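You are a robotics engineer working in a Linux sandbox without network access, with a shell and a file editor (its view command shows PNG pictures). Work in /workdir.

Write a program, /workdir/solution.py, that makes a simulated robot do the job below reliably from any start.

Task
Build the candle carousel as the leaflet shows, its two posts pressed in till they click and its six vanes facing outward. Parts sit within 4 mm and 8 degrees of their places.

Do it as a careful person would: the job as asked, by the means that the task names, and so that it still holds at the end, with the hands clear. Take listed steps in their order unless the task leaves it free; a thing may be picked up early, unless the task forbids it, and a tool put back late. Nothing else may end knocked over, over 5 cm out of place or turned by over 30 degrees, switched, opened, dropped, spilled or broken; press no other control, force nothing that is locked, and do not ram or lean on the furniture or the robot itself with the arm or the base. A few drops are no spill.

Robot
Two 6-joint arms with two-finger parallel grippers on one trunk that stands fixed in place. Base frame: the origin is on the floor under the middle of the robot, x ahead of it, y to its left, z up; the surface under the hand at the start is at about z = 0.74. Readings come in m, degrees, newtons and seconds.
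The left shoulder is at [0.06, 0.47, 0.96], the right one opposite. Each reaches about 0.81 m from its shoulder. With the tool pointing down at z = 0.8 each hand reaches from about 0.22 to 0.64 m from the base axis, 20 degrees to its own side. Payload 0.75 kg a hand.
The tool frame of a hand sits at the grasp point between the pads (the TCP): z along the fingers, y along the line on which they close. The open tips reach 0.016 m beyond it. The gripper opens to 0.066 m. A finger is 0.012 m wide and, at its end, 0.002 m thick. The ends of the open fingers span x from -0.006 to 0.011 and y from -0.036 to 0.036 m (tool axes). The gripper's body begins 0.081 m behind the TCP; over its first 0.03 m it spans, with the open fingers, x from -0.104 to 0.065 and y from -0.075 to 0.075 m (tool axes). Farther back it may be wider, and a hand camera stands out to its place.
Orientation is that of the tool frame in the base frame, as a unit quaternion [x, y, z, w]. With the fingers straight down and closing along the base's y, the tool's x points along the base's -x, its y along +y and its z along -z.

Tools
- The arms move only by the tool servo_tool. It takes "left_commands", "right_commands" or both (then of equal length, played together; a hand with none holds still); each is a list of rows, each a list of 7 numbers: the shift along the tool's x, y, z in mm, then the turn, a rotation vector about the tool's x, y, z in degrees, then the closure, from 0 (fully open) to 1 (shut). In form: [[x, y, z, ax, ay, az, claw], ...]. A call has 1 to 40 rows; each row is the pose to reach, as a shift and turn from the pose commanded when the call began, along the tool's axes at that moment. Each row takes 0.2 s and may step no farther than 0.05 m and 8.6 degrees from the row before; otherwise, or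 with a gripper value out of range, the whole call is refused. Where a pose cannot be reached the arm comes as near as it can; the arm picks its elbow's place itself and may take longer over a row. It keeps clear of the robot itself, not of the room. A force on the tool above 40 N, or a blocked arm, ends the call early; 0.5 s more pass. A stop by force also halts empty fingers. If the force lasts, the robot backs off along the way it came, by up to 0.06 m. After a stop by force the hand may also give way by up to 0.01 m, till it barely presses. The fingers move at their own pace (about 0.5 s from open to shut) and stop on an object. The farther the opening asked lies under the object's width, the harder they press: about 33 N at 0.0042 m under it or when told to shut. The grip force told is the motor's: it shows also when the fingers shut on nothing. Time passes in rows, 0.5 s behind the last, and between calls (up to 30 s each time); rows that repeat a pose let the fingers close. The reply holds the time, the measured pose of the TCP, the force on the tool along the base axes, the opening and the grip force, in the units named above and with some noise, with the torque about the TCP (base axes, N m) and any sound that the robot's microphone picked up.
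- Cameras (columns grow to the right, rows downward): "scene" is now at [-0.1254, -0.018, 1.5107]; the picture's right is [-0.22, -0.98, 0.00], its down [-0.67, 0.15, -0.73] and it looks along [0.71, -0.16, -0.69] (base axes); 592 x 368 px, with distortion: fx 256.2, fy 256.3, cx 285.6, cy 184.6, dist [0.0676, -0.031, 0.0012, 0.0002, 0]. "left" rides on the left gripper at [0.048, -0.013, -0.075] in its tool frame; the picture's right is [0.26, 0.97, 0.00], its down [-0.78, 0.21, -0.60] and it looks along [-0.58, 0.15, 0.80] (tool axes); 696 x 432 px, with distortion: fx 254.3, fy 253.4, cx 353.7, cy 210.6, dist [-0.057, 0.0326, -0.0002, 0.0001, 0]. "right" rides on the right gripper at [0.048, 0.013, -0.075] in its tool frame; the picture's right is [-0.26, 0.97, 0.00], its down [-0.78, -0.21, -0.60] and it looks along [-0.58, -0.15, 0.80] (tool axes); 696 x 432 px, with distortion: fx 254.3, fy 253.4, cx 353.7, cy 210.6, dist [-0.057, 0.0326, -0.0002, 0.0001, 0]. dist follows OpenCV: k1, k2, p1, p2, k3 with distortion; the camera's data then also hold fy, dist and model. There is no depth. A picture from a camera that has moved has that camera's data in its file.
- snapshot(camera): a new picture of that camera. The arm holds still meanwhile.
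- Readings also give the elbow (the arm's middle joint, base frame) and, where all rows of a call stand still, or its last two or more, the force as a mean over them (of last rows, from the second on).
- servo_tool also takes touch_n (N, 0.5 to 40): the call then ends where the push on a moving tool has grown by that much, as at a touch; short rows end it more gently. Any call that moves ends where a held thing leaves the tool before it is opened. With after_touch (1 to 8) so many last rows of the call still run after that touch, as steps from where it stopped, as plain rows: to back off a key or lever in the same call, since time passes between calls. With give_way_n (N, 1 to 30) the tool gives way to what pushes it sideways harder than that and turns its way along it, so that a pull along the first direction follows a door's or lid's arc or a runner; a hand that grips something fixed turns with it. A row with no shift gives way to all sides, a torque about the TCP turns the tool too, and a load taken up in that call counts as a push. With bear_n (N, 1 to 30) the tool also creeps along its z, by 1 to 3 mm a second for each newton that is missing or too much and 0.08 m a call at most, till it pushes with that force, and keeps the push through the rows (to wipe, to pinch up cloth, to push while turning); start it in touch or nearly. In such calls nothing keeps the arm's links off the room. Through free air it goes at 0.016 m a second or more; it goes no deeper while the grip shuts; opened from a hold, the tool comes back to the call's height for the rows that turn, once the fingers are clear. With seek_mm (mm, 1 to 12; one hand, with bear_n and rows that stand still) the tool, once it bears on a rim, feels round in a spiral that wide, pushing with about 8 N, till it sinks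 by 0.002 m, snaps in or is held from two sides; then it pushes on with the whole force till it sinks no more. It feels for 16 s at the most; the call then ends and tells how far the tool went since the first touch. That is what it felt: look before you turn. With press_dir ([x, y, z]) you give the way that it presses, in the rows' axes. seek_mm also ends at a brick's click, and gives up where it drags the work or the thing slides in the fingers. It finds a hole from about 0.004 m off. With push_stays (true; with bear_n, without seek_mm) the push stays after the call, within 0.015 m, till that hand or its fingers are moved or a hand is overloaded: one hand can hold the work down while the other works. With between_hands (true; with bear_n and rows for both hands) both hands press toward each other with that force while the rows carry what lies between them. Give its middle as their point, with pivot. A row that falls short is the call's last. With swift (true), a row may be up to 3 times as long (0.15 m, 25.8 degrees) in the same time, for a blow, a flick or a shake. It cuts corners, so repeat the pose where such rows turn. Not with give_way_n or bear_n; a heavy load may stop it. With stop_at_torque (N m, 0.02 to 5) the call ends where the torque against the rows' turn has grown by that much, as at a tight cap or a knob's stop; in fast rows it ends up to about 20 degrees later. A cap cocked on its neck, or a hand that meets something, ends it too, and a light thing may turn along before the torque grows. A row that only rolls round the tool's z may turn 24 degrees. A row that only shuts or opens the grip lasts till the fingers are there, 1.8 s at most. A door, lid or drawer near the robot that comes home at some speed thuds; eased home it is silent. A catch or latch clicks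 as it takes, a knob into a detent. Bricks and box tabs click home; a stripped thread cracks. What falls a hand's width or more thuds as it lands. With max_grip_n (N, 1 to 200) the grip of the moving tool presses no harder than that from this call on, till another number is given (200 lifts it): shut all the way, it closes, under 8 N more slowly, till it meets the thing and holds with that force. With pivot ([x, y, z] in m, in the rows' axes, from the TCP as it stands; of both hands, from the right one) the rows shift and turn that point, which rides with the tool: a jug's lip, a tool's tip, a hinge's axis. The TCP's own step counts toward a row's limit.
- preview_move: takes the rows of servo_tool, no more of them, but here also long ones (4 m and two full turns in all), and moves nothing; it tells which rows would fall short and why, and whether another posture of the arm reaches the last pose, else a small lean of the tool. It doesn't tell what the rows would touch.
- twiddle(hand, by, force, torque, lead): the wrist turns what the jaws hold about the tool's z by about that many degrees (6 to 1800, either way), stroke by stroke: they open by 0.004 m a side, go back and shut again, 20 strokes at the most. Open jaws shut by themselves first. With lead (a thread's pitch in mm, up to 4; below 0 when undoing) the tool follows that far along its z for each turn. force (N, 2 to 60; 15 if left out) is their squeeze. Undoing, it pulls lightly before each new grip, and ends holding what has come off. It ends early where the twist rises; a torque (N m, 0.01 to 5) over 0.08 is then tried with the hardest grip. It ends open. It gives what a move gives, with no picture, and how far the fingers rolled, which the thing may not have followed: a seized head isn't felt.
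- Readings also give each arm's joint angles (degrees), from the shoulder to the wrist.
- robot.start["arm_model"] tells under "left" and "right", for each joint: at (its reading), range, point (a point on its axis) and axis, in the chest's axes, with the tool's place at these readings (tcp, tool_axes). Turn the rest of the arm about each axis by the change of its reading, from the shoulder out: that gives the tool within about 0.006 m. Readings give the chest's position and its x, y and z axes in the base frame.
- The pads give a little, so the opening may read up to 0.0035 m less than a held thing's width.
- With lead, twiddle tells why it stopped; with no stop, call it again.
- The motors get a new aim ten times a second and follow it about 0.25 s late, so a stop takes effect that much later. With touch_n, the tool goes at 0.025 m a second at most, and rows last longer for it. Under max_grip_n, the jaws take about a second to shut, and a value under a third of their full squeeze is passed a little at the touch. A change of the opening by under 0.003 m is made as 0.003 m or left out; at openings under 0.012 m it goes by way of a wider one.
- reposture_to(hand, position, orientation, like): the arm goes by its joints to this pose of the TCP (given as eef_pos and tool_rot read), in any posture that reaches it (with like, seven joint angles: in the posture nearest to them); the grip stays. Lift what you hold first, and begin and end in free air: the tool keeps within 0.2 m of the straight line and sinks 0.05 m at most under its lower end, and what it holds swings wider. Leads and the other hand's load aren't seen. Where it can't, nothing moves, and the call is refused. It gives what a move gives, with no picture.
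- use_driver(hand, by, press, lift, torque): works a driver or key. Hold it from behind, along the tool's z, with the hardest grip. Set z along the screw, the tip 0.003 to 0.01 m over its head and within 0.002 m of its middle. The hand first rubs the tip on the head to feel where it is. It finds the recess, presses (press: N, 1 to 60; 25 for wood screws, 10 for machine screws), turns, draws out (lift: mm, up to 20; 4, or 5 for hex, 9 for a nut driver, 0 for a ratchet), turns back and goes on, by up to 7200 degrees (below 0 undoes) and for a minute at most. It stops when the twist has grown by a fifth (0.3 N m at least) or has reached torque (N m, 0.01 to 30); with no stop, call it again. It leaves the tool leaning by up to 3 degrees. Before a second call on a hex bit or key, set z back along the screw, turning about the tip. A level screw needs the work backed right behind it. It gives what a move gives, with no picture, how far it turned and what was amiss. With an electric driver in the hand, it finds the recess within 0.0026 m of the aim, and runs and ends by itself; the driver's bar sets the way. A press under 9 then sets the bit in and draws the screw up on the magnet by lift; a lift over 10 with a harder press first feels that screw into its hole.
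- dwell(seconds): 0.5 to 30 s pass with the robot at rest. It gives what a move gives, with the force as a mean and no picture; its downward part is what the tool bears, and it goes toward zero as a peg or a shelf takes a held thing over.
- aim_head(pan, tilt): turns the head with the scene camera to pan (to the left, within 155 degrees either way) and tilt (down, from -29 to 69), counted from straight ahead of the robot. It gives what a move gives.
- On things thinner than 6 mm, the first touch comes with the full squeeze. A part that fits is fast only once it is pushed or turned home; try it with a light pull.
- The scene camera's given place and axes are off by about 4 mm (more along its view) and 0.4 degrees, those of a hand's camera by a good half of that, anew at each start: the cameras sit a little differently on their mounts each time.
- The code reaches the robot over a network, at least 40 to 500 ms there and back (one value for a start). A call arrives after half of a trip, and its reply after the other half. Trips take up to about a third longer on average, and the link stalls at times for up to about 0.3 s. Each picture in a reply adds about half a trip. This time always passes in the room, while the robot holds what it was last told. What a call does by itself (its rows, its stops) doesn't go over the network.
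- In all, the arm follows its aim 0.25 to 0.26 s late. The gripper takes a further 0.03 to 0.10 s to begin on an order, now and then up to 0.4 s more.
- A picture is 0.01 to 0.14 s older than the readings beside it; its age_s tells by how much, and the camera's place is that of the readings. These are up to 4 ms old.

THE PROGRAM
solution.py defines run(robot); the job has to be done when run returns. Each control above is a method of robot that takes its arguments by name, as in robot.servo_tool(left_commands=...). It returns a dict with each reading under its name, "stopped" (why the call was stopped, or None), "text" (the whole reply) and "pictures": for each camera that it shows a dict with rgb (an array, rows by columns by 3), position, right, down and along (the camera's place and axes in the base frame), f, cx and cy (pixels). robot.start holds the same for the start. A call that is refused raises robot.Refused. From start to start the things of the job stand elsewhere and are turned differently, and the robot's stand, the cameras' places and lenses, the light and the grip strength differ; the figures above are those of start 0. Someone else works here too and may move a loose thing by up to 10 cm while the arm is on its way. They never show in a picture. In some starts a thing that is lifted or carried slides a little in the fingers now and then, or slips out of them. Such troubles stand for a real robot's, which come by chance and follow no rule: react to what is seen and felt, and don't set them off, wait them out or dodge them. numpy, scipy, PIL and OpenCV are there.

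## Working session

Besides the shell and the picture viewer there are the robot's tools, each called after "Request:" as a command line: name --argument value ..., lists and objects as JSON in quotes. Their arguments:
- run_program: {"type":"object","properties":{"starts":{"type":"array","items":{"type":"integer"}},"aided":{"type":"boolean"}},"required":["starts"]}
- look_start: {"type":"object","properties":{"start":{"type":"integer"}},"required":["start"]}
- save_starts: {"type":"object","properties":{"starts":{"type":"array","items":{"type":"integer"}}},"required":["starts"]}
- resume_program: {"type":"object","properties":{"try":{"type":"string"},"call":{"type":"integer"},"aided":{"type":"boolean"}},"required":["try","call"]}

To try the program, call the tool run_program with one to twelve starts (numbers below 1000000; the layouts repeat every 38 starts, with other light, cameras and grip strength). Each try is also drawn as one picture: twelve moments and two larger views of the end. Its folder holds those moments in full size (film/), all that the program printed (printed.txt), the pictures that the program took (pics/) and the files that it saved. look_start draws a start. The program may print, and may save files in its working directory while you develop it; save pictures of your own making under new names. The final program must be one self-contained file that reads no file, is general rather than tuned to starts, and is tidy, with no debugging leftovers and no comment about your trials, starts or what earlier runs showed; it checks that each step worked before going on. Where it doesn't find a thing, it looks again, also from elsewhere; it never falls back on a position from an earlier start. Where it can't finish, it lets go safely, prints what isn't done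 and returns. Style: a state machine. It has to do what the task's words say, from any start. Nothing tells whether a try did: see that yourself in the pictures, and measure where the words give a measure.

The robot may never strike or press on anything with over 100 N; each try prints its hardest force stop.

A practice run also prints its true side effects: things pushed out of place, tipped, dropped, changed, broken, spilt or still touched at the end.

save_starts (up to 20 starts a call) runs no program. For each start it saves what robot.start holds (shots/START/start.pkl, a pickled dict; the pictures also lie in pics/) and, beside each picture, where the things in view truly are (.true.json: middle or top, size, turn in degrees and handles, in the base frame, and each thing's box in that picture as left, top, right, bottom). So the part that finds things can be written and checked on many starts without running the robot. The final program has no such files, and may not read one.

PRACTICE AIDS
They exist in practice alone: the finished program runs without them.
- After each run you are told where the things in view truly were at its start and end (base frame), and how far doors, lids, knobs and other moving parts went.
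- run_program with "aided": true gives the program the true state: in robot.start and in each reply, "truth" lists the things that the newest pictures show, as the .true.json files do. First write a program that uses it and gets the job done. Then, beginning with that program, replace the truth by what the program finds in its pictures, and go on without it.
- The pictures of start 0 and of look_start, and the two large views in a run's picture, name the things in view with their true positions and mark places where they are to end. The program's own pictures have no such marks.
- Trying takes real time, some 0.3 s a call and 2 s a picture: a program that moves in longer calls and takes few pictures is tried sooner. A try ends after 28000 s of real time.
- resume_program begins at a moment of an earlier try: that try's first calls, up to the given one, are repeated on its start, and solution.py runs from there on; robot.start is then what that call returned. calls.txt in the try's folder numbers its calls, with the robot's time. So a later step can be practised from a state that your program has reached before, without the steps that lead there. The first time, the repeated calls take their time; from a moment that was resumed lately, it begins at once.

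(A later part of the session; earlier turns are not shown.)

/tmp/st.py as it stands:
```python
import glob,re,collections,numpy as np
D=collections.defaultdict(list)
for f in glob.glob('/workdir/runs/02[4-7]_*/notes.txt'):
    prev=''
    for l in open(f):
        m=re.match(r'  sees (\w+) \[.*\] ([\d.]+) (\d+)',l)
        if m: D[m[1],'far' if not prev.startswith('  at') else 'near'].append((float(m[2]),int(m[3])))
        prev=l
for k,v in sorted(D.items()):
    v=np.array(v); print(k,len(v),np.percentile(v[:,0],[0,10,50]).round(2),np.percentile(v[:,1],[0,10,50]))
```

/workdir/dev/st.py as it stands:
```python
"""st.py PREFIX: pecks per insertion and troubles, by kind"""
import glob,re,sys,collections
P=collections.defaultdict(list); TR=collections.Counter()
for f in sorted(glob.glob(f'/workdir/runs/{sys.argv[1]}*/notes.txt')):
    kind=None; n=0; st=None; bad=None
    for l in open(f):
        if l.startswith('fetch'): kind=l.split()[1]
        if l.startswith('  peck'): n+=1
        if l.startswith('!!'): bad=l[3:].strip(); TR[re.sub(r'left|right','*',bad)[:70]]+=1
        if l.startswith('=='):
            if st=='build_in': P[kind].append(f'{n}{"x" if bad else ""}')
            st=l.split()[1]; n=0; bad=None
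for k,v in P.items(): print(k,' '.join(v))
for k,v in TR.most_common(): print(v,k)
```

Request:
run_program --starts '[102,81,93,95,78,76,47,67,107,50]'

```text
start 102: the program ran to its end; ended at 2776 s after 1724 calls; force stops 0; side effects: none; picture: runs/031_start102/film.png
truly, at the start (base frame, m): red tealight middle [0.31, -0.078, 0.757], turned -94.0 degrees; red tealight middle [0.298, 0.081, 0.757], turned 8.0 degrees; red tealight middle [0.643, 0.131, 0.757], turned 62.0 degrees; red tealight middle [0.356, 0.029, 0.757], turned 90.0 degrees; carousel rotor middle [0.458, 0.186, 0.829], turned 47.0 degrees; little tree middle [0.58, 0.057, 0.784], turned -90.0 degrees; little tree middle [0.58, 0.007, 0.784], turned -90.0 degrees; bridge bar middle [0.59, -0.383, 0.765], turned -90.0 degrees; vane hub middle [0.498, 0.033, 0.768], turned -93.0 degrees; carousel vane middle [0.371, -0.308, 0.767], turned 0.0 degrees; carousel vane middle [0.409, -0.545, 0.752], turned -29.0 degrees; carousel vane middle [0.376, -0.411, 0.758], turned 79.0 degrees; carousel vane middle [0.32, -0.175, 0.761], turned 97.0 degrees; carousel vane middle [0.486, -0.373, 0.767], turned 0.0 degrees; carousel vane middle [0.494, -0.49, 0.761], turned -111.0 degrees; carousel post middle [0.58, 0.162, 0.817], turned -90.0 degrees
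truly, at the end (base frame, m): red tealight middle [0.423, -0.116, 0.77], turned -103.0 degrees; red tealight middle [0.423, -0.199, 0.77], turned -6.0 degrees; red tealight middle [0.539, -0.115, 0.77], turned 125.0 degrees; red tealight middle [0.54, -0.197, 0.77], turned 63.0 degrees; carousel rotor middle [0.48, -0.156, 0.833], turned -89.0 degrees; little tree middle [0.48, -0.128, 0.798], turned -91.0 degrees; little tree middle [0.481, -0.186, 0.798], turned -26.0 degrees; bridge bar middle [0.48, -0.156, 0.876], turned -90.0 degrees; vane hub middle [0.479, -0.156, 0.911], turned -152.0 degrees; carousel vane middle [0.424, -0.123, 0.909], turned 148.0 degrees; carousel vane middle [0.481, -0.092, 0.91], turned 88.0 degrees; carousel vane middle [0.477, -0.221, 0.91], turned -92.0 degrees; carousel vane middle [0.534, -0.19, 0.911], turned -32.0 degrees; carousel vane middle [0.536, -0.126, 0.911], turned 28.0 degrees; carousel vane middle [0.422, -0.187, 0.909], turned -152.0 degrees; carousel post middle [0.481, -0.229, 0.819], turned -134.0 degrees
build_in: a hub does not find its way in
build_in: a hub does not find its way in
build_in: a hub does not find its way in
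build_in: a hub does not find its way in
fetch: a vane is not where it was
inspect: a vane did not stay where it was put
The carousel is built.

start 81: the program ran to its end; ended at 2764 s after 1771 calls; force stops 0; side effects: none; picture: runs/031_start81/film.png
truly, at the start (base frame, m): red tealight middle [0.306, 0.021, 0.757], turned 179.0 degrees; red tealight middle [0.324, 0.149, 0.757], turned 43.0 degrees; red tealight middle [0.361, 0.385, 0.757], turned 63.0 degrees; red tealight middle [0.35, 0.222, 0.757], turned -61.0 degrees; carousel rotor middle [0.482, 0.379, 0.829], turned -41.0 degrees; little tree middle [0.58, 0.257, 0.784], turned -90.0 degrees; little tree middle [0.58, 0.207, 0.784], turned -90.0 degrees; bridge bar middle [0.59, -0.183, 0.765], turned -90.0 degrees; vane hub middle [0.495, 0.217, 0.768], turned -90.0 degrees; carousel vane middle [0.323, -0.068, 0.757], turned -131.0 degrees; carousel vane middle [0.371, -0.173, 0.767], turned 0.0 degrees; carousel vane middle [0.363, -0.249, 0.759], turned 36.0 degrees; carousel vane middle [0.484, -0.301, 0.761], turned -28.0 degrees; carousel vane middle [0.455, -0.108, 0.766], turned -90.0 degrees; carousel vane middle [0.531, -0.222, 0.761], turned -141.0 degrees; carousel post middle [0.58, 0.362, 0.817], turned -90.0 degrees
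truly, at the end (base frame, m): red tealight middle [0.432, -0.004, 0.77], turned -172.0 degrees; red tealight middle [0.43, 0.076, 0.77], turned 46.0 degrees; red tealight middle [0.547, -0.002, 0.77], turned -75.0 degrees; red tealight middle [0.546, 0.079, 0.77], turned 26.0 degrees; carousel rotor middle [0.488, 0.036, 0.833], turned 88.0 degrees; little tree middle [0.488, 0.008, 0.798], turned 57.0 degrees; little tree middle [0.49, 0.066, 0.798], turned -129.0 degrees; bridge bar middle [0.488, 0.037, 0.876], turned -88.0 degrees; vane hub middle [0.488, 0.035, 0.911], turned 91.0 degrees; carousel vane middle [0.431, 0.066, 0.91], turned 151.0 degrees; carousel vane middle [0.486, 0.1, 0.911], turned 91.0 degrees; carousel vane middle [0.433, 0.002, 0.909], turned -149.0 degrees; carousel vane middle [0.544, 0.004, 0.91], turned -29.0 degrees; carousel vane middle [0.489, -0.029, 0.909], turned -89.0 degrees; carousel vane middle [0.543, 0.069, 0.911], turned 31.0 degrees; carousel post middle [0.487, 0.109, 0.819], turned -118.0 degrees
build_in: a post does not find its way in
build_in: a bridge does not find its way in
build_in: a bridge does not find its way in
build_in: a vane sticks on its way in
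build_in: a vane sticks on its way in
The carousel is built.

start 93: the program ran to its end; ended at 2675 s after 1566 calls; force stops 0; side effects: none; picture: runs/031_start93/film.png
truly, at the start (base frame, m): red tealight middle [0.398, 0.133, 0.757], turned 135.0 degrees; red tealight middle [0.316, -0.044, 0.757], turned -105.0 degrees; red tealight middle [0.31, 0.307, 0.753], turned -180.0 degrees; red tealight middle [0.678, 0.199, 0.757], turned 40.0 degrees; carousel rotor middle [0.504, 0.344, 0.814], turned 164.0 degrees; little tree middle [0.58, 0.157, 0.784], turned -90.0 degrees; little tree middle [0.58, 0.107, 0.784], turned -90.0 degrees; bridge bar middle [0.59, -0.283, 0.765], turned -90.0 degrees; vane hub middle [0.495, 0.117, 0.768], turned -90.0 degrees; carousel vane middle [0.383, -0.225, 0.763], turned 149.0 degrees; carousel vane middle [0.349, -0.381, 0.759], turned 6.0 degrees; carousel vane middle [0.371, -0.338, 0.767], turned 0.0 degrees; carousel vane middle [0.511, -0.216, 0.761], turned 141.0 degrees; carousel vane middle [0.453, -0.436, 0.75], turned 169.0 degrees; carousel vane middle [0.32, -0.106, 0.761], turned 40.0 degrees; carousel post middle [0.58, 0.262, 0.817], turned -90.0 degrees
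truly, at the end (base frame, m): red tealight middle [0.426, -0.017, 0.77], turned 102.0 degrees; red tealight middle [0.427, -0.098, 0.77], turned -120.0 degrees; red tealight middle [0.543, -0.017, 0.77], turned 49.0 degrees; red tealight middle [0.544, -0.098, 0.77], turned 89.0 degrees; carousel rotor middle [0.486, -0.057, 0.833], turned 89.0 degrees; little tree middle [0.485, -0.087, 0.798], turned -32.0 degrees; little tree middle [0.486, -0.028, 0.798], turned -104.0 degrees; bridge bar middle [0.486, -0.057, 0.876], turned -90.0 degrees; vane hub middle [0.487, -0.057, 0.911], turned -57.0 degrees; carousel vane middle [0.517, 0.0, 0.907], turned 63.0 degrees; carousel vane middle [0.349, -0.381, 0.759], turned 6.0 degrees; carousel vane middle [0.522, -0.111, 0.911], turned -58.0 degrees; carousel vane middle [0.551, -0.054, 0.908], turned 2.0 degrees; carousel vane middle [0.423, -0.059, 0.912], turned -177.0 degrees; carousel vane middle [0.453, -0.002, 0.909], turned 123.0 degrees; carousel post middle [0.485, -0.13, 0.819], turned 120.0 degrees
build_in: a hub does not find its way in
build_in: a hub does not find its way in
build_in: a hub does not find its way in
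build_in: a hub does not find its way in
fetch: a vane is not where it was
fetch: a vane is not where it was
make_way: no hand reaches a vane
make_way: no hand reaches a vane
make_way: no hand reaches a vane
make_way: no hand reaches a vane
make_way: no hand reaches a vane
make_way: no hand reaches a vane
make_way: no hand reaches a vane
make_way: no hand reaches a vane

start 95: the program ran to its end; ended at 3917 s after 2112 calls; force stops 0; side effects: none; picture: runs/031_start95/film.png
truly, at the start (base frame, m): red tealight middle [0.33, 0.26, 0.757], turned 103.0 degrees; red tealight middle [0.357, 0.178, 0.757], turned 11.0 degrees; red tealight middle [0.343, 0.354, 0.753], turned -138.0 degrees; red tealight middle [0.328, 0.036, 0.757], turned 48.0 degrees; carousel rotor middle [0.468, 0.394, 0.814], turned -114.0 degrees; little tree middle [0.58, 0.207, 0.784], turned -90.0 degrees; little tree middle [0.58, 0.157, 0.784], turned -90.0 degrees; bridge bar middle [0.59, -0.233, 0.765], turned -90.0 degrees; vane hub middle [0.479, 0.189, 0.768], turned -13.0 degrees; carousel vane middle [0.406, -0.36, 0.756], turned 172.0 degrees; carousel vane middle [0.438, -0.254, 0.765], turned -79.0 degrees; carousel vane middle [0.342, -0.378, 0.756], turned -97.0 degrees; carousel vane middle [0.657, -0.314, 0.761], turned -111.0 degrees; carousel vane middle [0.331, -0.08, 0.761], turned -137.0 degrees; carousel vane middle [0.501, -0.312, 0.761], turned 118.0 degrees; carousel post middle [0.58, 0.312, 0.817], turned -90.0 degrees
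truly, at the end (base frame, m): red tealight middle [0.538, -0.049, 0.77], turned -151.0 degrees; red tealight middle [0.424, 0.035, 0.77], turned 5.0 degrees; red tealight middle [0.54, 0.032, 0.77], turned 91.0 degrees; red tealight middle [0.422, -0.046, 0.77], turned 31.0 degrees; carousel rotor middle [0.481, -0.008, 0.833], turned 91.0 degrees; little tree middle [0.48, 0.021, 0.798], turned -152.0 degrees; little tree middle [0.482, -0.037, 0.798], turned -30.0 degrees; bridge bar middle [0.481, -0.008, 0.876], turned -92.0 degrees; vane hub middle [0.481, -0.009, 0.911], turned -34.0 degrees; carousel vane middle [0.423, -0.038, 0.91], turned -154.0 degrees; carousel vane middle [0.476, -0.073, 0.909], turned -94.0 degrees; carousel vane middle [0.534, -0.045, 0.91], turned -34.0 degrees; carousel vane middle [0.427, 0.027, 0.91], turned 146.0 degrees; carousel vane middle [0.485, 0.055, 0.911], turned 86.0 degrees; carousel vane middle [0.539, 0.019, 0.91], turned 26.0 degrees; carousel post middle [0.482, 0.065, 0.819], turned -122.0 degrees
build_in: a bridge does not find its way in
build_in: a bridge does not find its way in
build_in: a bridge does not find its way in
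build_in: a bridge does not find its way in
build_in: a bridge does not find its way in
build_in: a bridge does not find its way in
The carousel is built.

start 78: the program ran to its end; ended at 2226 s after 1425 calls; force stops 0; side effects: none; picture: runs/031_start78/film.png
truly, at the start (base frame, m): red tealight middle [0.316, 0.1, 0.757], turned 141.0 degrees; red tealight middle [0.302, 0.312, 0.757], turned 93.0 degrees; red tealight middle [0.363, 0.353, 0.757], turned -139.0 degrees; red tealight middle [0.584, 0.408, 0.753], turned -7.0 degrees; carousel rotor middle [0.475, 0.332, 0.829], turned -90.0 degrees; little tree middle [0.58, 0.257, 0.784], turned -90.0 degrees; little tree middle [0.58, 0.207, 0.784], turned -90.0 degrees; bridge bar middle [0.59, -0.183, 0.765], turned -90.0 degrees; vane hub middle [0.495, 0.217, 0.768], turned -90.0 degrees; carousel vane middle [0.333, -0.315, 0.753], turned -2.0 degrees; carousel vane middle [0.385, -0.153, 0.761], turned 99.0 degrees; carousel vane middle [0.323, 0.01, 0.761], turned -67.0 degrees; carousel vane middle [0.486, -0.108, 0.767], turned 0.0 degrees; carousel vane middle [0.51, -0.186, 0.761], turned 100.0 degrees; carousel vane middle [0.529, -0.332, 0.749], turned -18.0 degrees; carousel post middle [0.58, 0.362, 0.817], turned -90.0 degrees
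truly, at the end (base frame, m): red tealight middle [0.424, 0.083, 0.77], turned 145.0 degrees; red tealight middle [0.538, -0.002, 0.77], turned -28.0 degrees; red tealight middle [0.422, 0.002, 0.77], turned 125.0 degrees; red tealight middle [0.541, 0.079, 0.77], turned 11.0 degrees; carousel rotor middle [0.482, 0.04, 0.833], turned 93.0 degrees; little tree middle [0.484, 0.011, 0.798], turned 3.0 degrees; little tree middle [0.48, 0.069, 0.798], turned -147.0 degrees; bridge bar middle [0.482, 0.04, 0.876], turned -92.0 degrees; vane hub middle [0.483, 0.04, 0.911], turned -152.0 degrees; carousel vane middle [0.537, 0.007, 0.91], turned -32.0 degrees; carousel vane middle [0.485, 0.105, 0.91], turned 88.0 degrees; carousel vane middle [0.428, 0.075, 0.91], turned 148.0 degrees; carousel vane middle [0.539, 0.071, 0.91], turned 28.0 degrees; carousel vane middle [0.426, 0.01, 0.91], turned -152.0 degrees; carousel vane middle [0.48, -0.024, 0.91], turned -92.0 degrees; carousel post middle [0.479, -0.032, 0.819], turned 167.0 degrees
build_in: a bridge does not find its way in
build_in: a bridge does not find its way in
The carousel is built.

start 76: the program ran to its end; ended at 2098 s after 1227 calls; force stops 0; side effects: none; picture: runs/031_start76/film.png
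truly, at the start (base frame, m): red tealight middle [0.34, -0.117, 0.757], turned -122.0 degrees; red tealight middle [0.314, 0.007, 0.757], turned -6.0 degrees; red tealight middle [0.34, 0.222, 0.757], turned -90.0 degrees; red tealight middle [0.338, 0.283, 0.757], turned -96.0 degrees; carousel rotor middle [0.492, 0.284, 0.829], turned 26.0 degrees; little tree middle [0.58, 0.157, 0.784], turned -90.0 degrees; little tree middle [0.58, 0.107, 0.784], turned -90.0 degrees; bridge bar middle [0.59, -0.283, 0.765], turned -90.0 degrees; vane hub middle [0.439, 0.127, 0.768], turned 90.0 degrees; carousel vane middle [0.371, -0.208, 0.767], turned 0.0 degrees; carousel vane middle [0.29, -0.362, 0.754], turned 102.0 degrees; carousel vane middle [0.396, -0.378, 0.761], turned -104.0 degrees; carousel vane middle [0.309, -0.053, 0.754], turned -177.0 degrees; carousel vane middle [0.525, -0.261, 0.761], turned -34.0 degrees; carousel vane middle [0.464, -0.375, 0.761], turned 135.0 degrees; carousel post middle [0.58, 0.262, 0.817], turned -90.0 degrees
truly, at the end (base frame, m): red tealight middle [0.424, -0.1, 0.77], turned -134.0 degrees; red tealight middle [0.423, -0.019, 0.77], turned -19.0 degrees; red tealight middle [0.54, -0.021, 0.77], turned 149.0 degrees; red tealight middle [0.538, -0.101, 0.77], turned -147.0 degrees; carousel rotor middle [0.482, -0.06, 0.833], turned -91.0 degrees; little tree middle [0.482, -0.089, 0.798], turned -8.0 degrees; little tree middle [0.482, -0.031, 0.798], turned -169.0 degrees; bridge bar middle [0.482, -0.06, 0.876], turned -91.0 degrees; vane hub middle [0.483, -0.06, 0.911], turned 149.0 degrees; carousel vane middle [0.539, -0.028, 0.909], turned 29.0 degrees; carousel vane middle [0.483, -0.124, 0.91],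 turned -91.0 degrees; carousel vane middle [0.539, -0.092, 0.909], turned -31.0 degrees; carousel vane middle [0.427, -0.091, 0.911], turned -151.0 degrees; carousel vane middle [0.428, -0.027, 0.911], turned 149.0 degrees; carousel vane middle [0.484, 0.005, 0.91], turned 89.0 degrees; carousel post middle [0.482, 0.012, 0.819], turned -91.0 degrees
fetch: a tealight is not where it was
take_stock: a vane is not found
The carousel is built.

start 47: the program ran to its end; ended at 1265 s after 782 calls; force stops 0; side effects: none; picture: runs/031_start47/film.png
truly, at the start (base frame, m): red tealight middle [0.34, 0.002, 0.757], turned -21.0 degrees; red tealight middle [0.309, 0.261, 0.748], turned 93.0 degrees; red tealight middle [0.304, 0.201, 0.757], turned -71.0 degrees; red tealight middle [0.681, 0.152, 0.757], turned -39.0 degrees; carousel rotor middle [0.475, 0.182, 0.829], turned -90.0 degrees; little tree middle [0.58, 0.107, 0.784], turned -90.0 degrees; little tree middle [0.58, 0.057, 0.784], turned -90.0 degrees; bridge bar middle [0.59, -0.333, 0.765], turned -90.0 degrees; vane hub middle [0.435, 0.069, 0.768], turned 152.0 degrees; carousel vane middle [0.491, -0.468, 0.754], turned -60.0 degrees; carousel vane middle [0.42, -0.265, 0.763], turned -54.0 degrees; carousel vane middle [0.322, -0.192, 0.761], turned 114.0 degrees; carousel vane middle [0.527, -0.225, 0.761], turned -5.0 degrees; carousel vane middle [0.515, -0.326, 0.761], turned 13.0 degrees; carousel vane middle [0.4, -0.472, 0.75], turned 14.0 degrees; carousel post middle [0.58, 0.212, 0.817], turned -90.0 degrees
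truly, at the end (base frame, m): red tealight middle [0.425, -0.147, 0.77], turned -43.0 degrees; red tealight middle [0.539, -0.061, 0.77], turned -31.0 degrees; red tealight middle [0.422, -0.065, 0.77], turned -168.0 degrees; red tealight middle [0.542, -0.142, 0.77], turned -158.0 degrees; carousel rotor middle [0.481, -0.103, 0.833], turned -176.0 degrees; little tree middle [0.616, 0.138, 0.758], turned -25.0 degrees; little tree middle [0.453, -0.105, 0.797], turned 43.0 degrees; bridge bar middle [0.59, -0.333, 0.765], turned -90.0 degrees; vane hub middle [0.435, 0.069, 0.768], turned 152.0 degrees; carousel vane middle [0.491, -0.469, 0.754], turned -62.0 degrees; carousel vane middle [0.418, -0.265, 0.762], turned -57.0 degrees; carousel vane middle [0.322, -0.192, 0.761], turned 114.0 degrees; carousel vane middle [0.527, -0.226, 0.761], turned -5.0 degrees; carousel vane middle [0.515, -0.326, 0.761], turned 13.0 degrees; carousel vane middle [0.4, -0.472, 0.749], turned 13.0 degrees; carousel post middle [0.485, -0.176, 0.819], turned 169.0 degrees
build_in: something is in the left hand's way
build_in: a post does not find its way in
build_in: a post does not find its way in
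fetch: a tree escaped the fingers
fetch: the left arm was stopped: stopped in row 4 (left hand): the held thing left the tool; the commanded pose is now the measured one
mend: a tree slipped from the fingers
make_way: no hand reaches a tree
make_way: no hand reaches a tree
make_way: no hand reaches a tree
make_way: no hand reaches a tree
make_way: no hand reaches a tree
make_way: no hand reaches a tree
make_way: no hand reaches a tree
make_way: no hand reaches a tree

start 67: the program ran to its end; ended at 3464 s after 1950 calls; force stops 0; side effects: none; picture: runs/031_start67/film.png
truly, at the start (base frame, m): red tealight middle [0.341, 0.097, 0.757], turned -95.0 degrees; red tealight middle [0.416, 0.178, 0.757], turned 82.0 degrees; red tealight middle [0.373, 0.346, 0.757], turned -52.0 degrees; red tealight middle [0.638, 0.34, 0.757], turned 30.0 degrees; carousel rotor middle [0.475, 0.332, 0.829], turned -90.0 degrees; little tree middle [0.58, 0.257, 0.784], turned -90.0 degrees; little tree middle [0.58, 0.207, 0.784], turned -90.0 degrees; bridge bar middle [0.59, -0.183, 0.765], turned -90.0 degrees; vane hub middle [0.495, 0.217, 0.768], turned -90.0 degrees; carousel vane middle [0.511, -0.317, 0.754], turned 9.0 degrees; carousel vane middle [0.39, -0.205, 0.761], turned -176.0 degrees; carousel vane middle [0.379, -0.267, 0.758], turned 28.0 degrees; carousel vane middle [0.318, -0.008, 0.761], turned 121.0 degrees; carousel vane middle [0.507, -0.216, 0.761], turned -66.0 degrees; carousel vane middle [0.528, -0.078, 0.761], turned 2.0 degrees; carousel post middle [0.58, 0.362, 0.817], turned -90.0 degrees
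truly, at the end (base frame, m): red tealight middle [0.44, -0.016, 0.77], turned -78.0 degrees; red tealight middle [0.435, 0.064, 0.77], turned 70.0 degrees; red tealight middle [0.551, 0.073, 0.77], turned 86.0 degrees; red tealight middle [0.556, -0.009, 0.77], turned 75.0 degrees; carousel rotor middle [0.496, 0.028, 0.833], turned 92.0 degrees; little tree middle [0.497, -0.001, 0.798], turned -20.0 degrees; little tree middle [0.495, 0.057, 0.798], turned -155.0 degrees; bridge bar middle [0.496, 0.028, 0.876], turned -86.0 degrees; vane hub middle [0.497, 0.029, 0.911], turned -147.0 degrees; carousel vane middle [0.554, 0.0, 0.91], turned -27.0 degrees; carousel vane middle [0.439, 0.058, 0.91], turned 153.0 degrees; carousel vane middle [0.493, 0.093, 0.91], turned 93.0 degrees; carousel vane middle [0.443, -0.007, 0.911], turned -147.0 degrees; carousel vane middle [0.551, 0.064, 0.909], turned 33.0 degrees; carousel vane middle [0.5, -0.036, 0.91], turned -87.0 degrees; carousel post middle [0.5, -0.044, 0.819], turned -73.0 degrees
build_in: the left arm was stopped: stopped in row 7 (left hand): the held thing left the tool; the commanded pose is now the measured one
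mend: a rotor slipped from the fingers
build_in: something is in the right hand's way
build_in: a bridge does not find its way in
build_in: a bridge does not find its way in
build_in: a bridge does not find its way in
build_in: a bridge does not find its way in
fetch: a vane is not where it was
fetch: a vane escaped the fingers
The carousel is built.

start 107: the program ran to its end; ended at 1753 s after 1085 calls; force stops 0; side effects: none; picture: runs/031_start107/film.png
truly, at the start (base frame, m): red tealight middle [0.292, 0.067, 0.757], turned 148.0 degrees; red tealight middle [0.291, 0.148, 0.757], turned 115.0 degrees; red tealight middle [0.602, 0.354, 0.753], turned 139.0 degrees; red tealight middle [0.282, 0.242, 0.757], turned 179.0 degrees; carousel rotor middle [0.386, 0.298, 0.829], turned -54.0 degrees; little tree middle [0.53, 0.207, 0.784], turned -90.0 degrees; little tree middle [0.53, 0.157, 0.784], turned -90.0 degrees; bridge bar middle [0.54, -0.233, 0.765], turned -90.0 degrees; vane hub middle [0.445, 0.167, 0.768], turned -90.0 degrees; carousel vane middle [0.471, -0.351, 0.754], turned -119.0 degrees; carousel vane middle [0.281, -0.216, 0.763], turned -58.0 degrees; carousel vane middle [0.321, -0.288, 0.767], turned 0.0 degrees; carousel vane middle [0.398, -0.174, 0.763], turned -24.0 degrees; carousel vane middle [0.262, -0.02, 0.761], turned 139.0 degrees; carousel vane middle [0.383, -0.381, 0.749], turned -24.0 degrees; carousel post middle [0.53, 0.312, 0.817], turned -90.0 degrees
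truly, at the end (base frame, m): red tealight middle [0.377, 0.03, 0.77], turned 155.0 degrees; red tealight middle [0.492, -0.054, 0.77], turned 144.0 degrees; red tealight middle [0.375, -0.052, 0.77], turned 46.0 degrees; red tealight middle [0.493, 0.026, 0.77], turned -102.0 degrees; carousel rotor middle [0.434, -0.013, 0.833], turned 31.0 degrees; little tree middle [0.409, -0.027, 0.798], turned -59.0 degrees; little tree middle [0.459, 0.002, 0.798], turned 147.0 degrees; bridge bar middle [0.434, -0.012, 0.876], turned -92.0 degrees; vane hub middle [0.434, -0.013, 0.911], turned 128.0 degrees; carousel vane middle [0.473, -0.064, 0.909], turned -52.0 degrees; carousel vane middle [0.41, -0.073, 0.908], turned -112.0 degrees; carousel vane middle [0.394, 0.037, 0.911], turned 128.0 degrees; carousel vane middle [0.497, -0.004, 0.91], turned 8.0 degrees; carousel vane middle [0.262, -0.02, 0.761], turned 139.0 degrees; carousel vane middle [0.37, -0.022, 0.91], turned -172.0 degrees; carousel post middle [0.437, 0.06, 0.819], turned -120.0 degrees
build_in: a tealight sticks on its way in
fetch: a vane escaped the fingers
fetch: a vane escaped the fingers
fetch: a vane escaped the fingers
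fetch: a vane escaped the fingers
make_way: no hand reaches a vane
make_way: no hand reaches a vane
make_way: no hand reaches a vane
make_way: no hand reaches a vane
make_way: no hand reaches a vane
make_way: no hand reaches a vane
make_way: no hand reaches a vane
make_way: no hand reaches a vane

start 50: the program ran to its end; ended at 2244 s after 1392 calls; force stops 0; side effects: none; picture: runs/031_start50/film.png
truly, at the start (base frame, m): red tealight middle [0.344, 0.107, 0.757], turned 139.0 degrees; red tealight middle [0.395, 0.223, 0.757], turned -104.0 degrees; red tealight middle [0.313, 0.02, 0.757], turned 94.0 degrees; red tealight middle [0.33, 0.313, 0.757], turned 89.0 degrees; carousel rotor middle [0.469, 0.391, 0.829], turned 98.0 degrees; little tree middle [0.58, 0.257, 0.784], turned -90.0 degrees; little tree middle [0.58, 0.207, 0.784], turned -90.0 degrees; bridge bar middle [0.59, -0.183, 0.765], turned -90.0 degrees; vane hub middle [0.495, 0.217, 0.768], turned -90.0 degrees; carousel vane middle [0.549, -0.308, 0.761], turned -20.0 degrees; carousel vane middle [0.371, -0.173, 0.767], turned 0.0 degrees; carousel vane middle [0.309, -0.312, 0.755], turned -128.0 degrees; carousel vane middle [0.306, -0.072, 0.761], turned -90.0 degrees; carousel vane middle [0.651, -0.245, 0.761], turned 160.0 degrees; carousel vane middle [0.49, -0.262, 0.761], turned -179.0 degrees; carousel post middle [0.58, 0.362, 0.817], turned -90.0 degrees
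truly, at the end (base frame, m): red tealight middle [0.424, -0.001, 0.77], turned 152.0 degrees; red tealight middle [0.54, 0.082, 0.77], turned -162.0 degrees; red tealight middle [0.423, 0.081, 0.77], turned 104.0 degrees; red tealight middle [0.541, 0.001, 0.77], turned -171.0 degrees; carousel rotor middle [0.481, 0.04, 0.833], turned -87.0 degrees; little tree middle [0.483, 0.011, 0.798], turned 3.0 degrees; little tree middle [0.48, 0.069, 0.798], turned -152.0 degrees; bridge bar middle [0.481, 0.04, 0.876], turned -90.0 degrees; vane hub middle [0.481, 0.039, 0.911], turned -113.0 degrees; carousel vane middle [0.519, -0.013, 0.908], turned -53.0 degrees; carousel vane middle [0.456, -0.02, 0.908], turned -113.0 degrees; carousel vane middle [0.471, -0.096, 0.759], turned -70.0 degrees; carousel vane middle [0.417, 0.031, 0.91], turned -173.0 degrees; carousel vane middle [0.545, 0.046, 0.91], turned 7.0 degrees; carousel vane middle [0.443, 0.091, 0.912], turned 127.0 degrees; carousel post middle [0.481, 0.113, 0.819], turned -134.0 degrees
build_in: a bridge does not find its way in
build_in: the place for a bridge has moved
build_in: a hub does not find its way in
build_in: a hub does not find its way in
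build_in: the right arm was stopped: stopped in row 24 (right hand): the held thing left the tool; the commanded pose is now the measured one
mend: a vane slipped from the fingers
fetch: a vane is not where it was
make_way: no hand reaches a vane
make_way: no hand reaches a vane
make_way: no hand reaches a vane
make_way: no hand reaches a vane
make_way: no hand reaches a vane
make_way: no hand reaches a vane
make_way: no hand reaches a vane
make_way: no hand reaches a vane
```

```bash
cd /workdir; python dev/st.py 031 | cut -c1-250; for r in 93 107 50 47; do echo; echo "#### $r"; grep -n '^==' runs/031_start$r/notes.txt | tail -32 | head -18 | cut -d' ' -f2,3 | tr '\n' ' '; done
```

```text
tealight 2 3 2 3 6 6 3x 2 3 2 3 2x 8 3 11 9 3 11 3 6 12 3 3 3 15 2 3 3 14 3 5 3 6 6 3 3 10 3 5 5 6 6
post 10 3 2 14 8 18x 17x 3 2 3 3 10 3 5 3 8 7 20x 12 3 3 3 8
rotor 3 9 3 2 0x 8 2 3 3 6 6
tree 2 2 3 2 3 2 5 6 2 3 7 2 4 3 7 3 3 12 8
bridge 23 6 31x 6x 7 6x 37x 29x 36x 32x 5 6 28x 27x 5 31x 28x 7 23 33x 31x 32x 32x 29x 20x 33
hub 17x 20x 15x 18x 17 2 17x 20x 3 3 8 3 6 18x 19x 16x 16x 3 3
vane 3 3 2 2 2 2 3 2 3 3 6 6 0x 3 2 3 2 2 3 14 2 6 3 2 3 2 2 3 2 6 3 2 11 2 2 2 3 2 3 5x 5x 8 16 3 2 5 3 2 3 3 3 3 2 2
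24 make_way: no hand reaches a vane
15 build_in: a bridge does not find its way in
10 build_in: a hub does not find its way in
8 make_way: no hand reaches a tree
6 The carousel is built.
5 fetch: a vane is not where it was
5 fetch: a vane escaped the fingers
3 build_in: a post does not find its way in
2 build_in: something is in the * hand's way
2 build_in: a vane sticks on its way in
1 inspect: a vane did not stay where it was put
1 build_in: a tealight sticks on its way in
1 fetch: a tree escaped the fingers
1 fetch: the * arm was stopped: stopped in row 4 (* hand): the held thin
1 mend: a tree slipped from the fingers
1 build_in: the place for a bridge has moved
1 build_in: the * arm was stopped: stopped in row 24 (* hand): the held 
1 mend: a vane slipped from the fingers
1 build_in: the * arm was stopped: stopped in row 7 (* hand): the held t
1 mend: a rotor slipped from the fingers
1 fetch: a tealight is not where it was
1 take_stock: a vane is not found

#### 93
choose n=1554 fetch n=1554 make_way n=1554 mend n=1554 choose n=1557 fetch n=1557 make_way n=1557 mend n=1557 choose n=1558 fetch n=1558 make_way n=1558 mend n=1558 choose n=1560 fetch n=1560 make_way n=1560 mend n=1560 choose n=1562 fetch n=1562 
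#### 107
choose n=1073 fetch n=1073 make_way n=1073 mend n=1073 choose n=1076 fetch n=1076 make_way n=1076 mend n=1076 choose n=1078 fetch n=1078 make_way n=1078 mend n=1078 choose n=1079 fetch n=1079 make_way n=1079 mend n=1079 choose n=1080 fetch n=1080 
#### 50
choose n=1386 fetch n=1386 make_way n=1386 mend n=1386 choose n=1388 fetch n=1388 make_way n=1388 mend n=1388 choose n=1390 fetch n=1390 make_way n=1390 mend n=1390 choose n=1392 fetch n=1392 make_way n=1392 mend n=1392 choose n=1392 fetch n=1392 
#### 47
choose n=768 fetch n=768 make_way n=768 mend n=768 choose n=771 fetch n=771 make_way n=771 mend n=771 choose n=774 fetch n=774 make_way n=774 mend n=774 choose n=776 fetch n=776 make_way n=776 mend n=776 choose n=777 fetch n=777 
```

```bash
cd /workdir; python dev/nv.py 031_start93 1380 1560 | cut -c1-420 | head -30; echo; python dev/nv.py 031_start107 930 1076 -v | grep -v '^ *at\|^$' | cut -c1-220 | tail -60
```

```text
 | above [-1.8 [0.5 -0.1 -0.5 0.4 0.3 0.1][3.3 -0.5 0.2][2.9 -1.6 -29.9] p[-0.3 0.9 5.8]^ p[0.8 -3.4 3.8] | above [1.9 [0.1 -0.1 -0.3 0.3 0.1 -0.1][3.4 -0.5 0.3][2.9 -2 -30] p[1.2 0.6 4.2]^ p[1.2 0.3 5.5]^ p[-0.1 0.1 -2.3] coax[-0.2 0.3 -4.3] push[-0.3 0.1 0.1][-0.6 0.9 -0.7] | rests[-24.4 13.9 144.7] m 0.8 186  b[3.3 -0.4 0.1] | seat[0 0.1 0.8 0.8 2.1 -0.5]
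#1427 fetch: |fetch vane right 6.2 [-171.4 -81.1 6.6][0 3 7.5][0 0.2 -1] closed 6mm h0.82 h0.82 closed 11mm h0.78 | above [0.8 [-0.5 -0.3 0.5 0.2 -0.3 -0.2][3.6 -0.3 0.2][1.6 0.1 -26.8] p[-1.8 -1.7 0.3]^ p[-0.2 0.2 1.9]^ p[-0.2 0.2 -4.4] push[0.1 0.1 1][0.3 0.2 1.6] | rests[2.8 32.6 142.9] m 0.8 181  b[3.7 -0.1 -0.1] | seat[0.3 0.2 1.1 -0.1 1.4 -0.6]
#1483 fetch: |fetch vane right 7.8 [65.7 -163.8 7.5][0 -1 30.7][0.3 0.6 -0.8] |revolve hub 30 1 right hub 0.9 [0 2.5 19.7] [0.2 0.4 -0.9] closed 19mm | turned 29.5 2.6
#1503 fetch: |fetch vane right 4.9 [65.7 -163.8 7.5][0 -1 30.7][0.3 0.6 -0.8] closed 11mm h0.74 | above [-1.5 [2.3 0.7 0.9 -0.5 0.6 0.9][4.8 0.2 0.1][1.1 2.8 2.7] p[-0.4 0.5 5.9]^ p[-0.4 0.7 -2.3] coax[-0.2 0.6 -7.8] push[0.1 0.5 1.6][0.4 -2 0.7] push[-0.1 0.5 1.9][-1.2 0.1 -0.4] | rests[39 2.3 143] m 0.7 199  b[5.5 0.2 0.3] | seat[-0.4 0.6 1.8 0.6 0.9 -0.1]
#1554 fetch: |fetch vane left inf [-159.3 -343.7 3.8][3.8 0 24.8][0.8 -0.6 0]
#1554 make_way:
!! make_way: no hand reaches a vane
#1554 mend:
#1557 fetch: |fetch vane left inf [-159.3 -343.7 3.8][3.8 0 24.8][0.8 -0.6 0]
#1557 make_way:
!! make_way: no hand reaches a vane
#1557 mend:
#1558 fetch: |fetch vane left inf [-159.3 -343.7 3.8][3.8 0 24.8][0.8 -0.6 0]
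#1558 make_way:
!! make_way: no hand reaches a vane
#1558 mend:
#1560 fetch:
#1560 make_way:
#1560 mend:

 sees vane [-0.66 0.25 0.42 -0.73 -0.24 -0.66] 0.55 64
 closed 0 [0.8 2.3 0.7 1.1 0 0.6]
!! fetch: a vane escaped the fingers
#947 mend:
#951 seek:
 admit vane 0.7 [-166.2 -57.2 7.2] [0.6 0.8 0]
 found [-166.2 -57.2 7.2] [0.6 0.8 0] [-167.2 -57 8.4]
#960 fetch:
fetch vane right 9.8 [-166.2 -57.2 7.2] [0 -3 7.5] [0 -1 0.2] [0 0.2 -1]
 sees vane [0.02 0.30 0.18 0.27 -0.50 0.09] 0.59 72
 sees vane [-0.47 0 0.39 -0.44 -0.52 -0.66] 0.58 62
 closed 0 [0.1 0.3 0.2 0.6 0.5 0.8]
!! fetch: a vane escaped the fingers
#971 mend:
#974 seek:
 admit vane 0.8 [-166.2 -57.5 7] [0.6 0.8 0]
 found [-166.2 -57.5 7] [0.6 0.8 0] [-166.7 -56.9 7.8]
#983 fetch:
fetch vane right 10.7 [-65.7 -163.6 2.1] [0 3 6.5] [0 1 -0.2] [0.2 0.6 -0.8]
 sees vane [0.80 -0.59 -0.03 3.2 0.56 -0.06] 0.74 70
 sees vane [-0.52 -0.09 0.40 2.3 0.93 0.48] 0.76 57
 closed 10mm [0.8 1.3 0.7 -2.2 -1.3 -0.6]
!! fetch: a vane escaped the fingers
#993 mend:
#996 seek:
 admit vane 0.9 [-64.9 -163.6 2.1] [0.3 0.5 0.8]
 found [-64.9 -163.6 2.1] [0.3 0.5 0.8] [-65.4 -164.2 2.5]
#1005 fetch:
fetch vane right 9.7 [-64.9 -163.6 2.1] [0 -2 29.4] [0 0.6 -0.8] [-0.1 0.2 -1]
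 sees vane [0.16 0.19 -0.35 0.98 -0.18 0.16] 0.84 94
 sees vane [0.08 -0.12 -0.25 -0.17 0.03 0.03] 0.82 72
 closed 11mm [0.5 0.4 1.1 0.6 0 10mm]
 holds 0.86 11mm [-0.24 -1.7 30.8] [-0.01 0.65 -0.76]
deliver 5.8 9.5
revolve hub -30 1 left hub 1.4 [2.2 1.2 19.7] [0.4 -0.3 -0.9]
 sees hub [-0.52 0.37 0.45 0.59 0.36 0.43] 0.64 110
 sees hub [-0.15 -0.09 0.07 0.17 0.13 0.10] 0.60 93
 closed 19mm [0.6 -1.1 2.4 -0.2 -0.2 0.3]
 turned -29.7 -110.3
deliver 3.2 9.2
 above [0 0.5 11.8] [0.4 -0.4 -0.6 0.2 0.3 0] 0.8 [4.4 -4.5 -1.6] [-4.2 -1.9 -110.3]
 peck 0 3.5 [-0.1 1.5 6.9]
 peck 0 3.5 [0.4 0.4 5.1]
 peck 0 -3.5 [-0.6 1.1 0.9] [-0.1 0 0.1 0 0 -0.1] 0.8 [4.3 -4.7 -1.8] [0.6 -0.9 -111.4]
 above [0.3 1.1 10.5] [-0.1 0.1 -0.1 0.1 -0.2 0] 0.8 [4.2 -4.8 -1.7] [-1.5 -2.2 -111.8]
 peck 0 3.5 [-1.8 2.5 6.2]
 peck 0 3.5 [-0.4 0.5 4.3]
 peck 0 -3.5 [-0.1 -0.8 -3.5] [0 -0.2 -0.1 -0.1 0 -0.1] 0.8 [3.3 -4.3 -2.6] [-1.9 -1.7 -111.4]
 push [-0.2 -1 2.5] [0.6 -0.3 -0.9] [-0.1 -0.1 0.1 0.2 -0.1 0.1] 0.8 [3.3 -4.3 -2.4] [-1.4 -1.7 -110.8]
 push [-0.4 -0.7 2.2] [2 0.1 -1.1] [0.1 -0.7 -0.1 1.2 0.1 0.4] 0.8 [3.6 -3.8 -2.4] [-0.6 -0.9 -110.6]
 rests [0.7 -0.1 -0.1 -2.7 2.3 0.4] 0.8 201 [36.1 -0.3 144.5] [1.6 -1.3 57.3] base (np.float64(0.7), 12) [3.8 -4.1 0 0 0 -1.9]
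 seated vane [0 -1.2 2.2 -0.2 2.5 -0.8]
#1073 fetch:
fetch vane left inf [-166.2 -57.5 7] [3.8 0 24.8] [0.8 0 -0.6] [-1 0 0.1]
#1073 make_way:
!! make_way: no hand reaches a vane
#1073 mend:
#1076 fetch:
#1076 make_way:
#1076 mend:
```

```bash
cd /workdir; cat dev/o2.py dev/lp.py; cat dev/s1.py; cat src/dd_find.py
```

```text
"""o2.py RUN KINDS Z R N..: crops round the base's axis at height Z (mm), radius R, with the program's estimates after the picture"""
exec(open('dev/ov.py').read())
run,kinds,z,R=sys.argv[1],sys.argv[2].split(','),float(sys.argv[3]),float(sys.argv[4]); ims=[]
for n in map(int,sys.argv[5:]):
    v=view_of(run,n); ps=[Part(k,T) for k,T in v.after]; shown=[p for p in ps if p.kind in kinds and norm(p.T[:2,3])<.09]
    c,d=v.project(np.array([0,0,z*MM])); r=int(np.clip(R*MM*v.f[0]/d,20,210))
    ims.append(cv2.resize(overlay(v,shown,ps,s=300/2/r,crop=(c,r)),(300,300))); cv2.putText(ims[-1],str(n),(3,14),0,.5,(255,255,0))
mont(ims,'pics/m.png',4)
"""lp.py RUN N1 N2 ... [-c cols] [-s scale]: the program's pictures at those call numbers, turned upright"""
import sys,glob,os,pickle,cv2,numpy as np
sys.path.insert(0,'/workdir/dev'); from mont import mont
a=sys.argv[1:]; opt=lambda k,d:(lambda i:(float(a[i+1]),a.__delitem__(slice(i,i+2)))[0])(a.index(k)) if k in a else d
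cols=int(opt('-c',2)); sc=opt('-s',.9); run=a[0]
ns=[n for n,name,kw,o in pickle.load(open(f'runs/{run}/log.pkl','rb'))['calls'] if name=='snapshot']
files=[f for f in sorted(glob.glob(f'runs/{run}/pics/*.png'),key=lambda f:int(os.path.basename(f).split('_')[0]))][-len(ns):]
if len(a)==1: print([(n,os.path.basename(f).split('_')[1][0]) for n,f in zip(ns,files)]); sys.exit()
ims=[]
for n in map(int,a[1:]):
    k=int(np.argmin(np.abs(np.array(ns)-n))); im=cv2.resize(cv2.imread(files[k])[::-1,::-1],None,fx=sc,fy=sc,interpolation=cv2.INTER_AREA); cv2.putText(im,f'{ns[k]} {os.path.basename(files[k])}',(3,14),0,.5,(255,0,255)); ims.append(im)
mont(ims,'pics/m.png',cols)
"""s1.py RUN N0 N kinds : replays the stock search with the pictures of a run up to call N"""
exec(open('dev/ov.py').read())
def stock(run,n0,n,kinds):
    s=state(run,n); S=shots(run)[0]; views=[view_of(run,k) for k in sorted(S) if n0<k<=n]
    s.parts=[p for p in s.parts if p.kind not in kinds or p.seat]
    if n0<10: s.kit.shape=KIT
    return s,views
if sys.argv[0].endswith('s1.py'):
    run,n0,n=sys.argv[1],int(sys.argv[2]),int(sys.argv[3]); kinds=list(COUNTS) if sys.argv[4]=='all' else sys.argv[4].split(',')
    s,views=stock(run,n0,n,kinds+sys.argv[5:]); spots=grid((0.24,0.04),(0.42,0.04),(0,1)); spots=spots[LEAFLET.distance(spots+Z*0.015,0.01)>0]
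    kinds=sorted(kinds,key=lambda kind: kind not in ("post","tree","bridge"))
    def note(*a): print(*[np.round(x,2) if not isinstance(x,str) else x for x in a])
    t=time.time(); print(len(views),'views',s.search(kinds,views,spots,lambda k:[],CLEAR),'%.0f s'%(time.time()-t))
# ----------------------------------------------------------------------------- finding parts

UNSEEN = 0.3   # the edge strength counted where a picture shows nothing
BORDER = 64
SIGHTS = unit(np.random.default_rng(0).normal(size=(250, 3)))
PALE, DARK = ((-0.14, -0.1, 4.6), (0.22, 0.5, 6)), ((0.12, 0.1, 3.8), (0.55, 1.2, 5.45))
RED, GREEN = ((0.25, -0.2, 4), (2, 0.22, 6)), ((-0.9, 0.35, 3.8), (-0.2, 1.4, 6))
# For each kind: its colour as ranges of log(r/g), log(g/b) and log(brightness), and points that show it.
COLOURS = {
    "base": (DARK, [(x, y, 17) for x in (-25, 25) for y in (-50, 0, 50)]),
    "tealight": (RED, [(x, y, 15) for x in (-9, 9) for y in (-9, 9)]),
    "post": (PALE, [(0, 0, z) for z in (18, 50, 80, 110)]),
    "rotor": (PALE, [(x, y, 22) for x in (-22, 22) for y in (-22, 22)]),
    "tree": (GREEN, [(0, 0, z) for z in (11, 19, 27, 35)]),
    "bridge": (DARK, [(0, y, 4) for y in (-55, -20, 20, 55)]),
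    "hub": (DARK, [(x, y, 10) for x in (-18, 18) for y in (-18, 18)]),
    "vane": (PALE, [(0, 0, 22), (22, 0, 26), (42, 0, 26), (58, 0, 26)]),
}


def attitudes(kind):
    """The ways a loose part may stand, lie or lean."""
    if kind in ("vane", "bridge"):
        ways = itertools.product(range(0, 360, 9), (-18, -6, 6, 18, 30), range(0, 360, 20)) if kind == "vane" else \
            itertools.product(range(0, 180, 4), (0, 90, 180), (-10, -5, 0, 5, 10))
        return euler("ZYX", *np.array(list(ways)).T * DEG)
    tilts = dict(tealight=(0, 15, 30, 90), hub=(0, 12, 24, 150, 180), rotor=(0, 10, 20, 27, 35, 100, 108),
                 post=(0, 76, 83, 90), tree=(0, 25, 90, 105, 120))[kind]
    step = 5 * MM / SHAPES[kind].radius
    return np.vstack([euler("ZY", np.linspace(0, 2 * np.pi, 1 + int(2 * np.pi * np.sin(tilt) / step), False), tilt)
                      for tilt in np.array(tilts) * DEG])


@functools.cache
def sketches(kind):
    """A few edge points, with their tangents, that show from each of SIGHTS."""
    shape, found = SHAPES[kind], []
    for sight in SIGHTS:
        eye = shape.middle + 0.3 * sight
        P, tangent, weight, out = shape.outline(eye)
        keep = (weight > 0) & (norm(out) > 0) & (np.abs(tangent @ sight) < 0.9) & ~shape.hides(P, eye)
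        keep = np.flatnonzero(keep)
        chosen = [keep[0]]
        while len(chosen) < 32:
            chosen.append(keep[norm(np.cross(P[keep, None] - P[chosen], sight)).min(1).argmax()])
        found.append([P[chosen], tangent[chosen]])
    return np.array(found)


def tint_of(soft):
    return 2 * np.log(soft) @ np.array([[1, 0, 1 / 3], [-1, 1, 1 / 3], [0, -1, 1 / 3]], np.float32)


class Evidence:
    """What one picture says for one kind of part: its edge strengths and where its colour shows."""

    def __init__(self, view, kind, known, slack, covers=()):
        self.view, self.kind = view, kind
        (low, high), self.cores = COLOURS[kind][0], np.array(COLOURS[kind][1]) * MM
        tint = tint_of(view.soft)
        colour = cv2.GaussianBlur(np.all((tint > low) & (tint < high), 2).astype(np.float32), (0, 0), slack)
        layers = np.concatenate([view.strength(slack), [colour * 255]]).astype(np.uint8)
        for body in known:
            P, tangent = view.edges_of(body)[1:3]
            ends = np.rint([view.project(P + side * tangent * body.shape.step * MM / 2)[0] for side in (-1, 1)])
            lines, direction = np.swapaxes(ends, 0, 1).astype(np.int32), direction_bin(view.normals(P, tangent)[1])
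            for k, layer in enumerate(layers[:BINS]):
                explained = np.full(layer.shape, 255, np.uint8)
                cv2.polylines(explained, lines[(direction - k + 1) % BINS < 3], False, UNSEEN * 255, 2 * slack + 3)
                np.minimum(layer, explained, layer)
        layers[:, ~view.free | view.covered([*view.screens, Body(LEAFLET, np.eye(4))]) | view.covered(covers, 6)] = UNSEEN * 255
        self.layers = np.pad(layers, ((0, 0), (BORDER, BORDER), (BORDER, BORDER)), constant_values=UNSEEN * 255)

    def colour(self, P):
        return self.view.at(self.layers[BINS, BORDER:, BORDER:], self.view.project(P)[0], UNSEEN * 255) / 255

    def marks(self, T):
        """How well the holes in a part's top show at each pose; from 0 to 1."""
        edges = SHAPES[self.kind].edges
        P, tangent = np.hsplit(edges[np.sum(edges[:, 6:9] * edges[:, 9:12], 1) > 0.99, :6], 2)
        uv, normal = self.view.normals(apply(T, P), tangent @ np.swapaxes(T[:, :3, :3], 1, 2))[:2]
        u, v = np.moveaxis(np.rint(np.clip(uv, -1, self.view.size)).astype(int) + BORDER, -1, 0)
        return self.layers[direction_bin(normal), v, u].mean(1) / 255

    def score(self, T, shifts=np.zeros((1, 3))):
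        """How well each pose (rows), moved by each small shift (columns), fits; from 0 to 1."""
        view, middle = self.view, SHAPES[self.kind].middle
        sight = np.argmax((apply(inv(T), view.T[:3, 3]) - middle) @ SIGHTS.T, 1)
        P, tangent = np.moveaxis(sketches(self.kind)[sight], 1, 0)
        uv, normal = view.normals(apply(T, P), tangent @ np.swapaxes(T[:, :3, :3], 1, 2))[:2]
        layer = np.c_[direction_bin(normal), np.full((len(T), len(self.cores)), BINS)]
        uv = np.clip(np.hstack([uv, view.project(apply(T, self.cores))[0]]), -BORDER / 2, view.size + BORDER / 2 - 2)
        centre = apply(T, middle).mean(0)
        moves = np.clip(view.project(centre + shifts)[0] - view.project(centre)[0], -BORDER / 2, BORDER / 2)
        height, width = self.layers.shape[1:]
        places = (np.rint(uv + BORDER) @ [1, width] + layer * height * width).astype(np.int32)
        values = self.layers.ravel()[places.T[..., None] + (np.rint(moves) @ [1, width]).astype(np.int32)]
        edges, colour = values[:P.shape[1]].sum(0, np.uint16), values[P.shape[1]:].sum(0, np.uint16)
        return (0.7 * edges / P.shape[1] + 0.3 * colour / len(self.cores)) / 255


def floors(spot, radius, bodies):
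    """The heights on which something near a spot may rest."""
    around = spot + grid((1, 0.5), (1, 0.5), (0, 1)) * radius
    tops = np.full(len(around), -MAT_THICK * MM)
    for body in bodies:
        P = apply(inv(body.T), around)[:, :2]
        for _, _, low, high in body.shape.solids:
            if (high - low)[:2].min() > 0.02 > (high - low)[2]:
                below = np.all((P > low[:2]) & (P < high[:2]), 1)
                tops[below] = np.maximum(tops[below], body.T[2, 3] + high[2])
    return np.unique(np.round(tops / 0.003)) * 0.003


def witnesses(views, spot, bodies, most):
    """The numbers of the nearest views that show a spot."""
    seeing = [i for i, view in enumerate(views) if view.project(spot)[1] > 0.04
              and view.at(view.free, view.project(spot)[0], False) and view.shows(spot[None], bodies)[0]]
    return sorted(seeing, key=lambda i: norm(views[i].T[:3, 3] - spot))[:most]


def guesses(kind, views, spots, bodies, shelves):
    """Poses of a kind of part near some spots that fit the pictures roughly, the best first."""
    shape, R = SHAPES[kind], attitudes(kind)
    lowest = (shape.corners @ R[:, 2].T).min(0)
    resting = pose(R, -R @ shape.middle * [1, 1, 0] - np.outer(lowest, Z))
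    shifts = grid((0.0175, 0.005), (0.0175, 0.005), (0, 1))
    rough, fine = (functools.cache(lambda i, slack=slack: Evidence(views[i], kind, bodies, slack)) for slack in (3, 1))
    found = []
    for spot in spots:
        seeing = witnesses(views, spot + Z * 0.02, bodies, 4)
        for floor in floors(spot, shape.radius, shelves) if seeing else ():
            around = spot + grid((0.028, 0.004), (0.028, 0.004), (0.012, 0.006)) + Z * (floor + 0.015)
            if np.mean([rough(i).colour(around) for i in seeing], 0).max() < 0.5:
                continue
            T = shifted(resting, spot + Z * floor)
            score = np.zeros((len(T), len(shifts)))
            for n, i in enumerate(seeing):
                score += rough(i).score(T, shifts)
                if n < len(seeing) - 1:
                    best = np.argsort(-score.max(1))[:max(len(T) // 3, 30)]
                    T, score = T[best], score[best]
            order = np.argsort(-score.max(1))
            leaders = np.unique(np.rint(angle(T[order, :3, 2], Z) / (15 * DEG)), return_index=True)[1]  # of each tilt
            for k in order[sorted({0, 1, 2, *np.sort(leaders)[:3]})]:
                found.append((score[k].max() / (len(seeing) + 0.1), shifted(T[k], shifts[score[k].argmax()]), seeing))
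    rough.cache_clear()
    chance = np.random.default_rng(0)
    better = []
    for _, T, seeing in sorted(found, key=lambda guess: -guess[0])[:24 + len(found) // 10]:
        for spread in (1.0, 0.7, 0.5, 0.3):
            tries = chance.normal(size=(40, 6)) * spread * np.r_[[0.003] * 3, [0.004 / shape.radius] * 3]
            tries = nudged(T @ pose(p=shape.middle), tries * (np.arange(40) > 0)[:, None]) @ pose(p=-shape.middle)
            score = sum(fine(i).score(tries)[:, 0] for i in seeing) / (len(seeing) + 0.1)
            T = tries[np.argmax(score)]
        better.append((score.max(), T))
    return sorted(better, key=lambda guess: -guess[0])


def verdict(part, views, bodies):
    """How well a part's edges and colour show where it is thought to be, from 0 to 1; and on how many points."""
    share, count = agreement(views, part, bodies)
    (low, high), cores = COLOURS[part.kind][0], apply(part.T, np.array(COLOURS[part.kind][1]) * MM)
    matches = []
    for view in views:
        uv = view.project(cores)[0]
        u, v = np.rint(uv[view.at(view.free, uv, False) & view.shows(cores, bodies)]).astype(int).T
        tint = tint_of(view.soft[v, u])
        matches += list(np.all((tint > low) & (tint < high), -1))
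    return share * (0.6 + 0.4 * (np.mean(matches) if matches else 0.7)), count


def distinct(kind, guessed, most):
    """The first of the guessed poses that differ from all before them."""
    kept = []
    for _, T in guessed:
        cores = apply(T, np.array(COLOURS[kind][1]) * MM if kind in ("vane", "post") else SHAPES[kind].middle[None])
        if len(kept) < most and all(norm(cores - other).max() > 0.006 or abs(T[:3, 2] @ T0[:3, 2]) < 0.95
                                    or T[2, 2] * T0[2, 2] < -0.1 for T0, other in kept):
            kept.append((T, cores))
    return [T for T, _ in kept]
```

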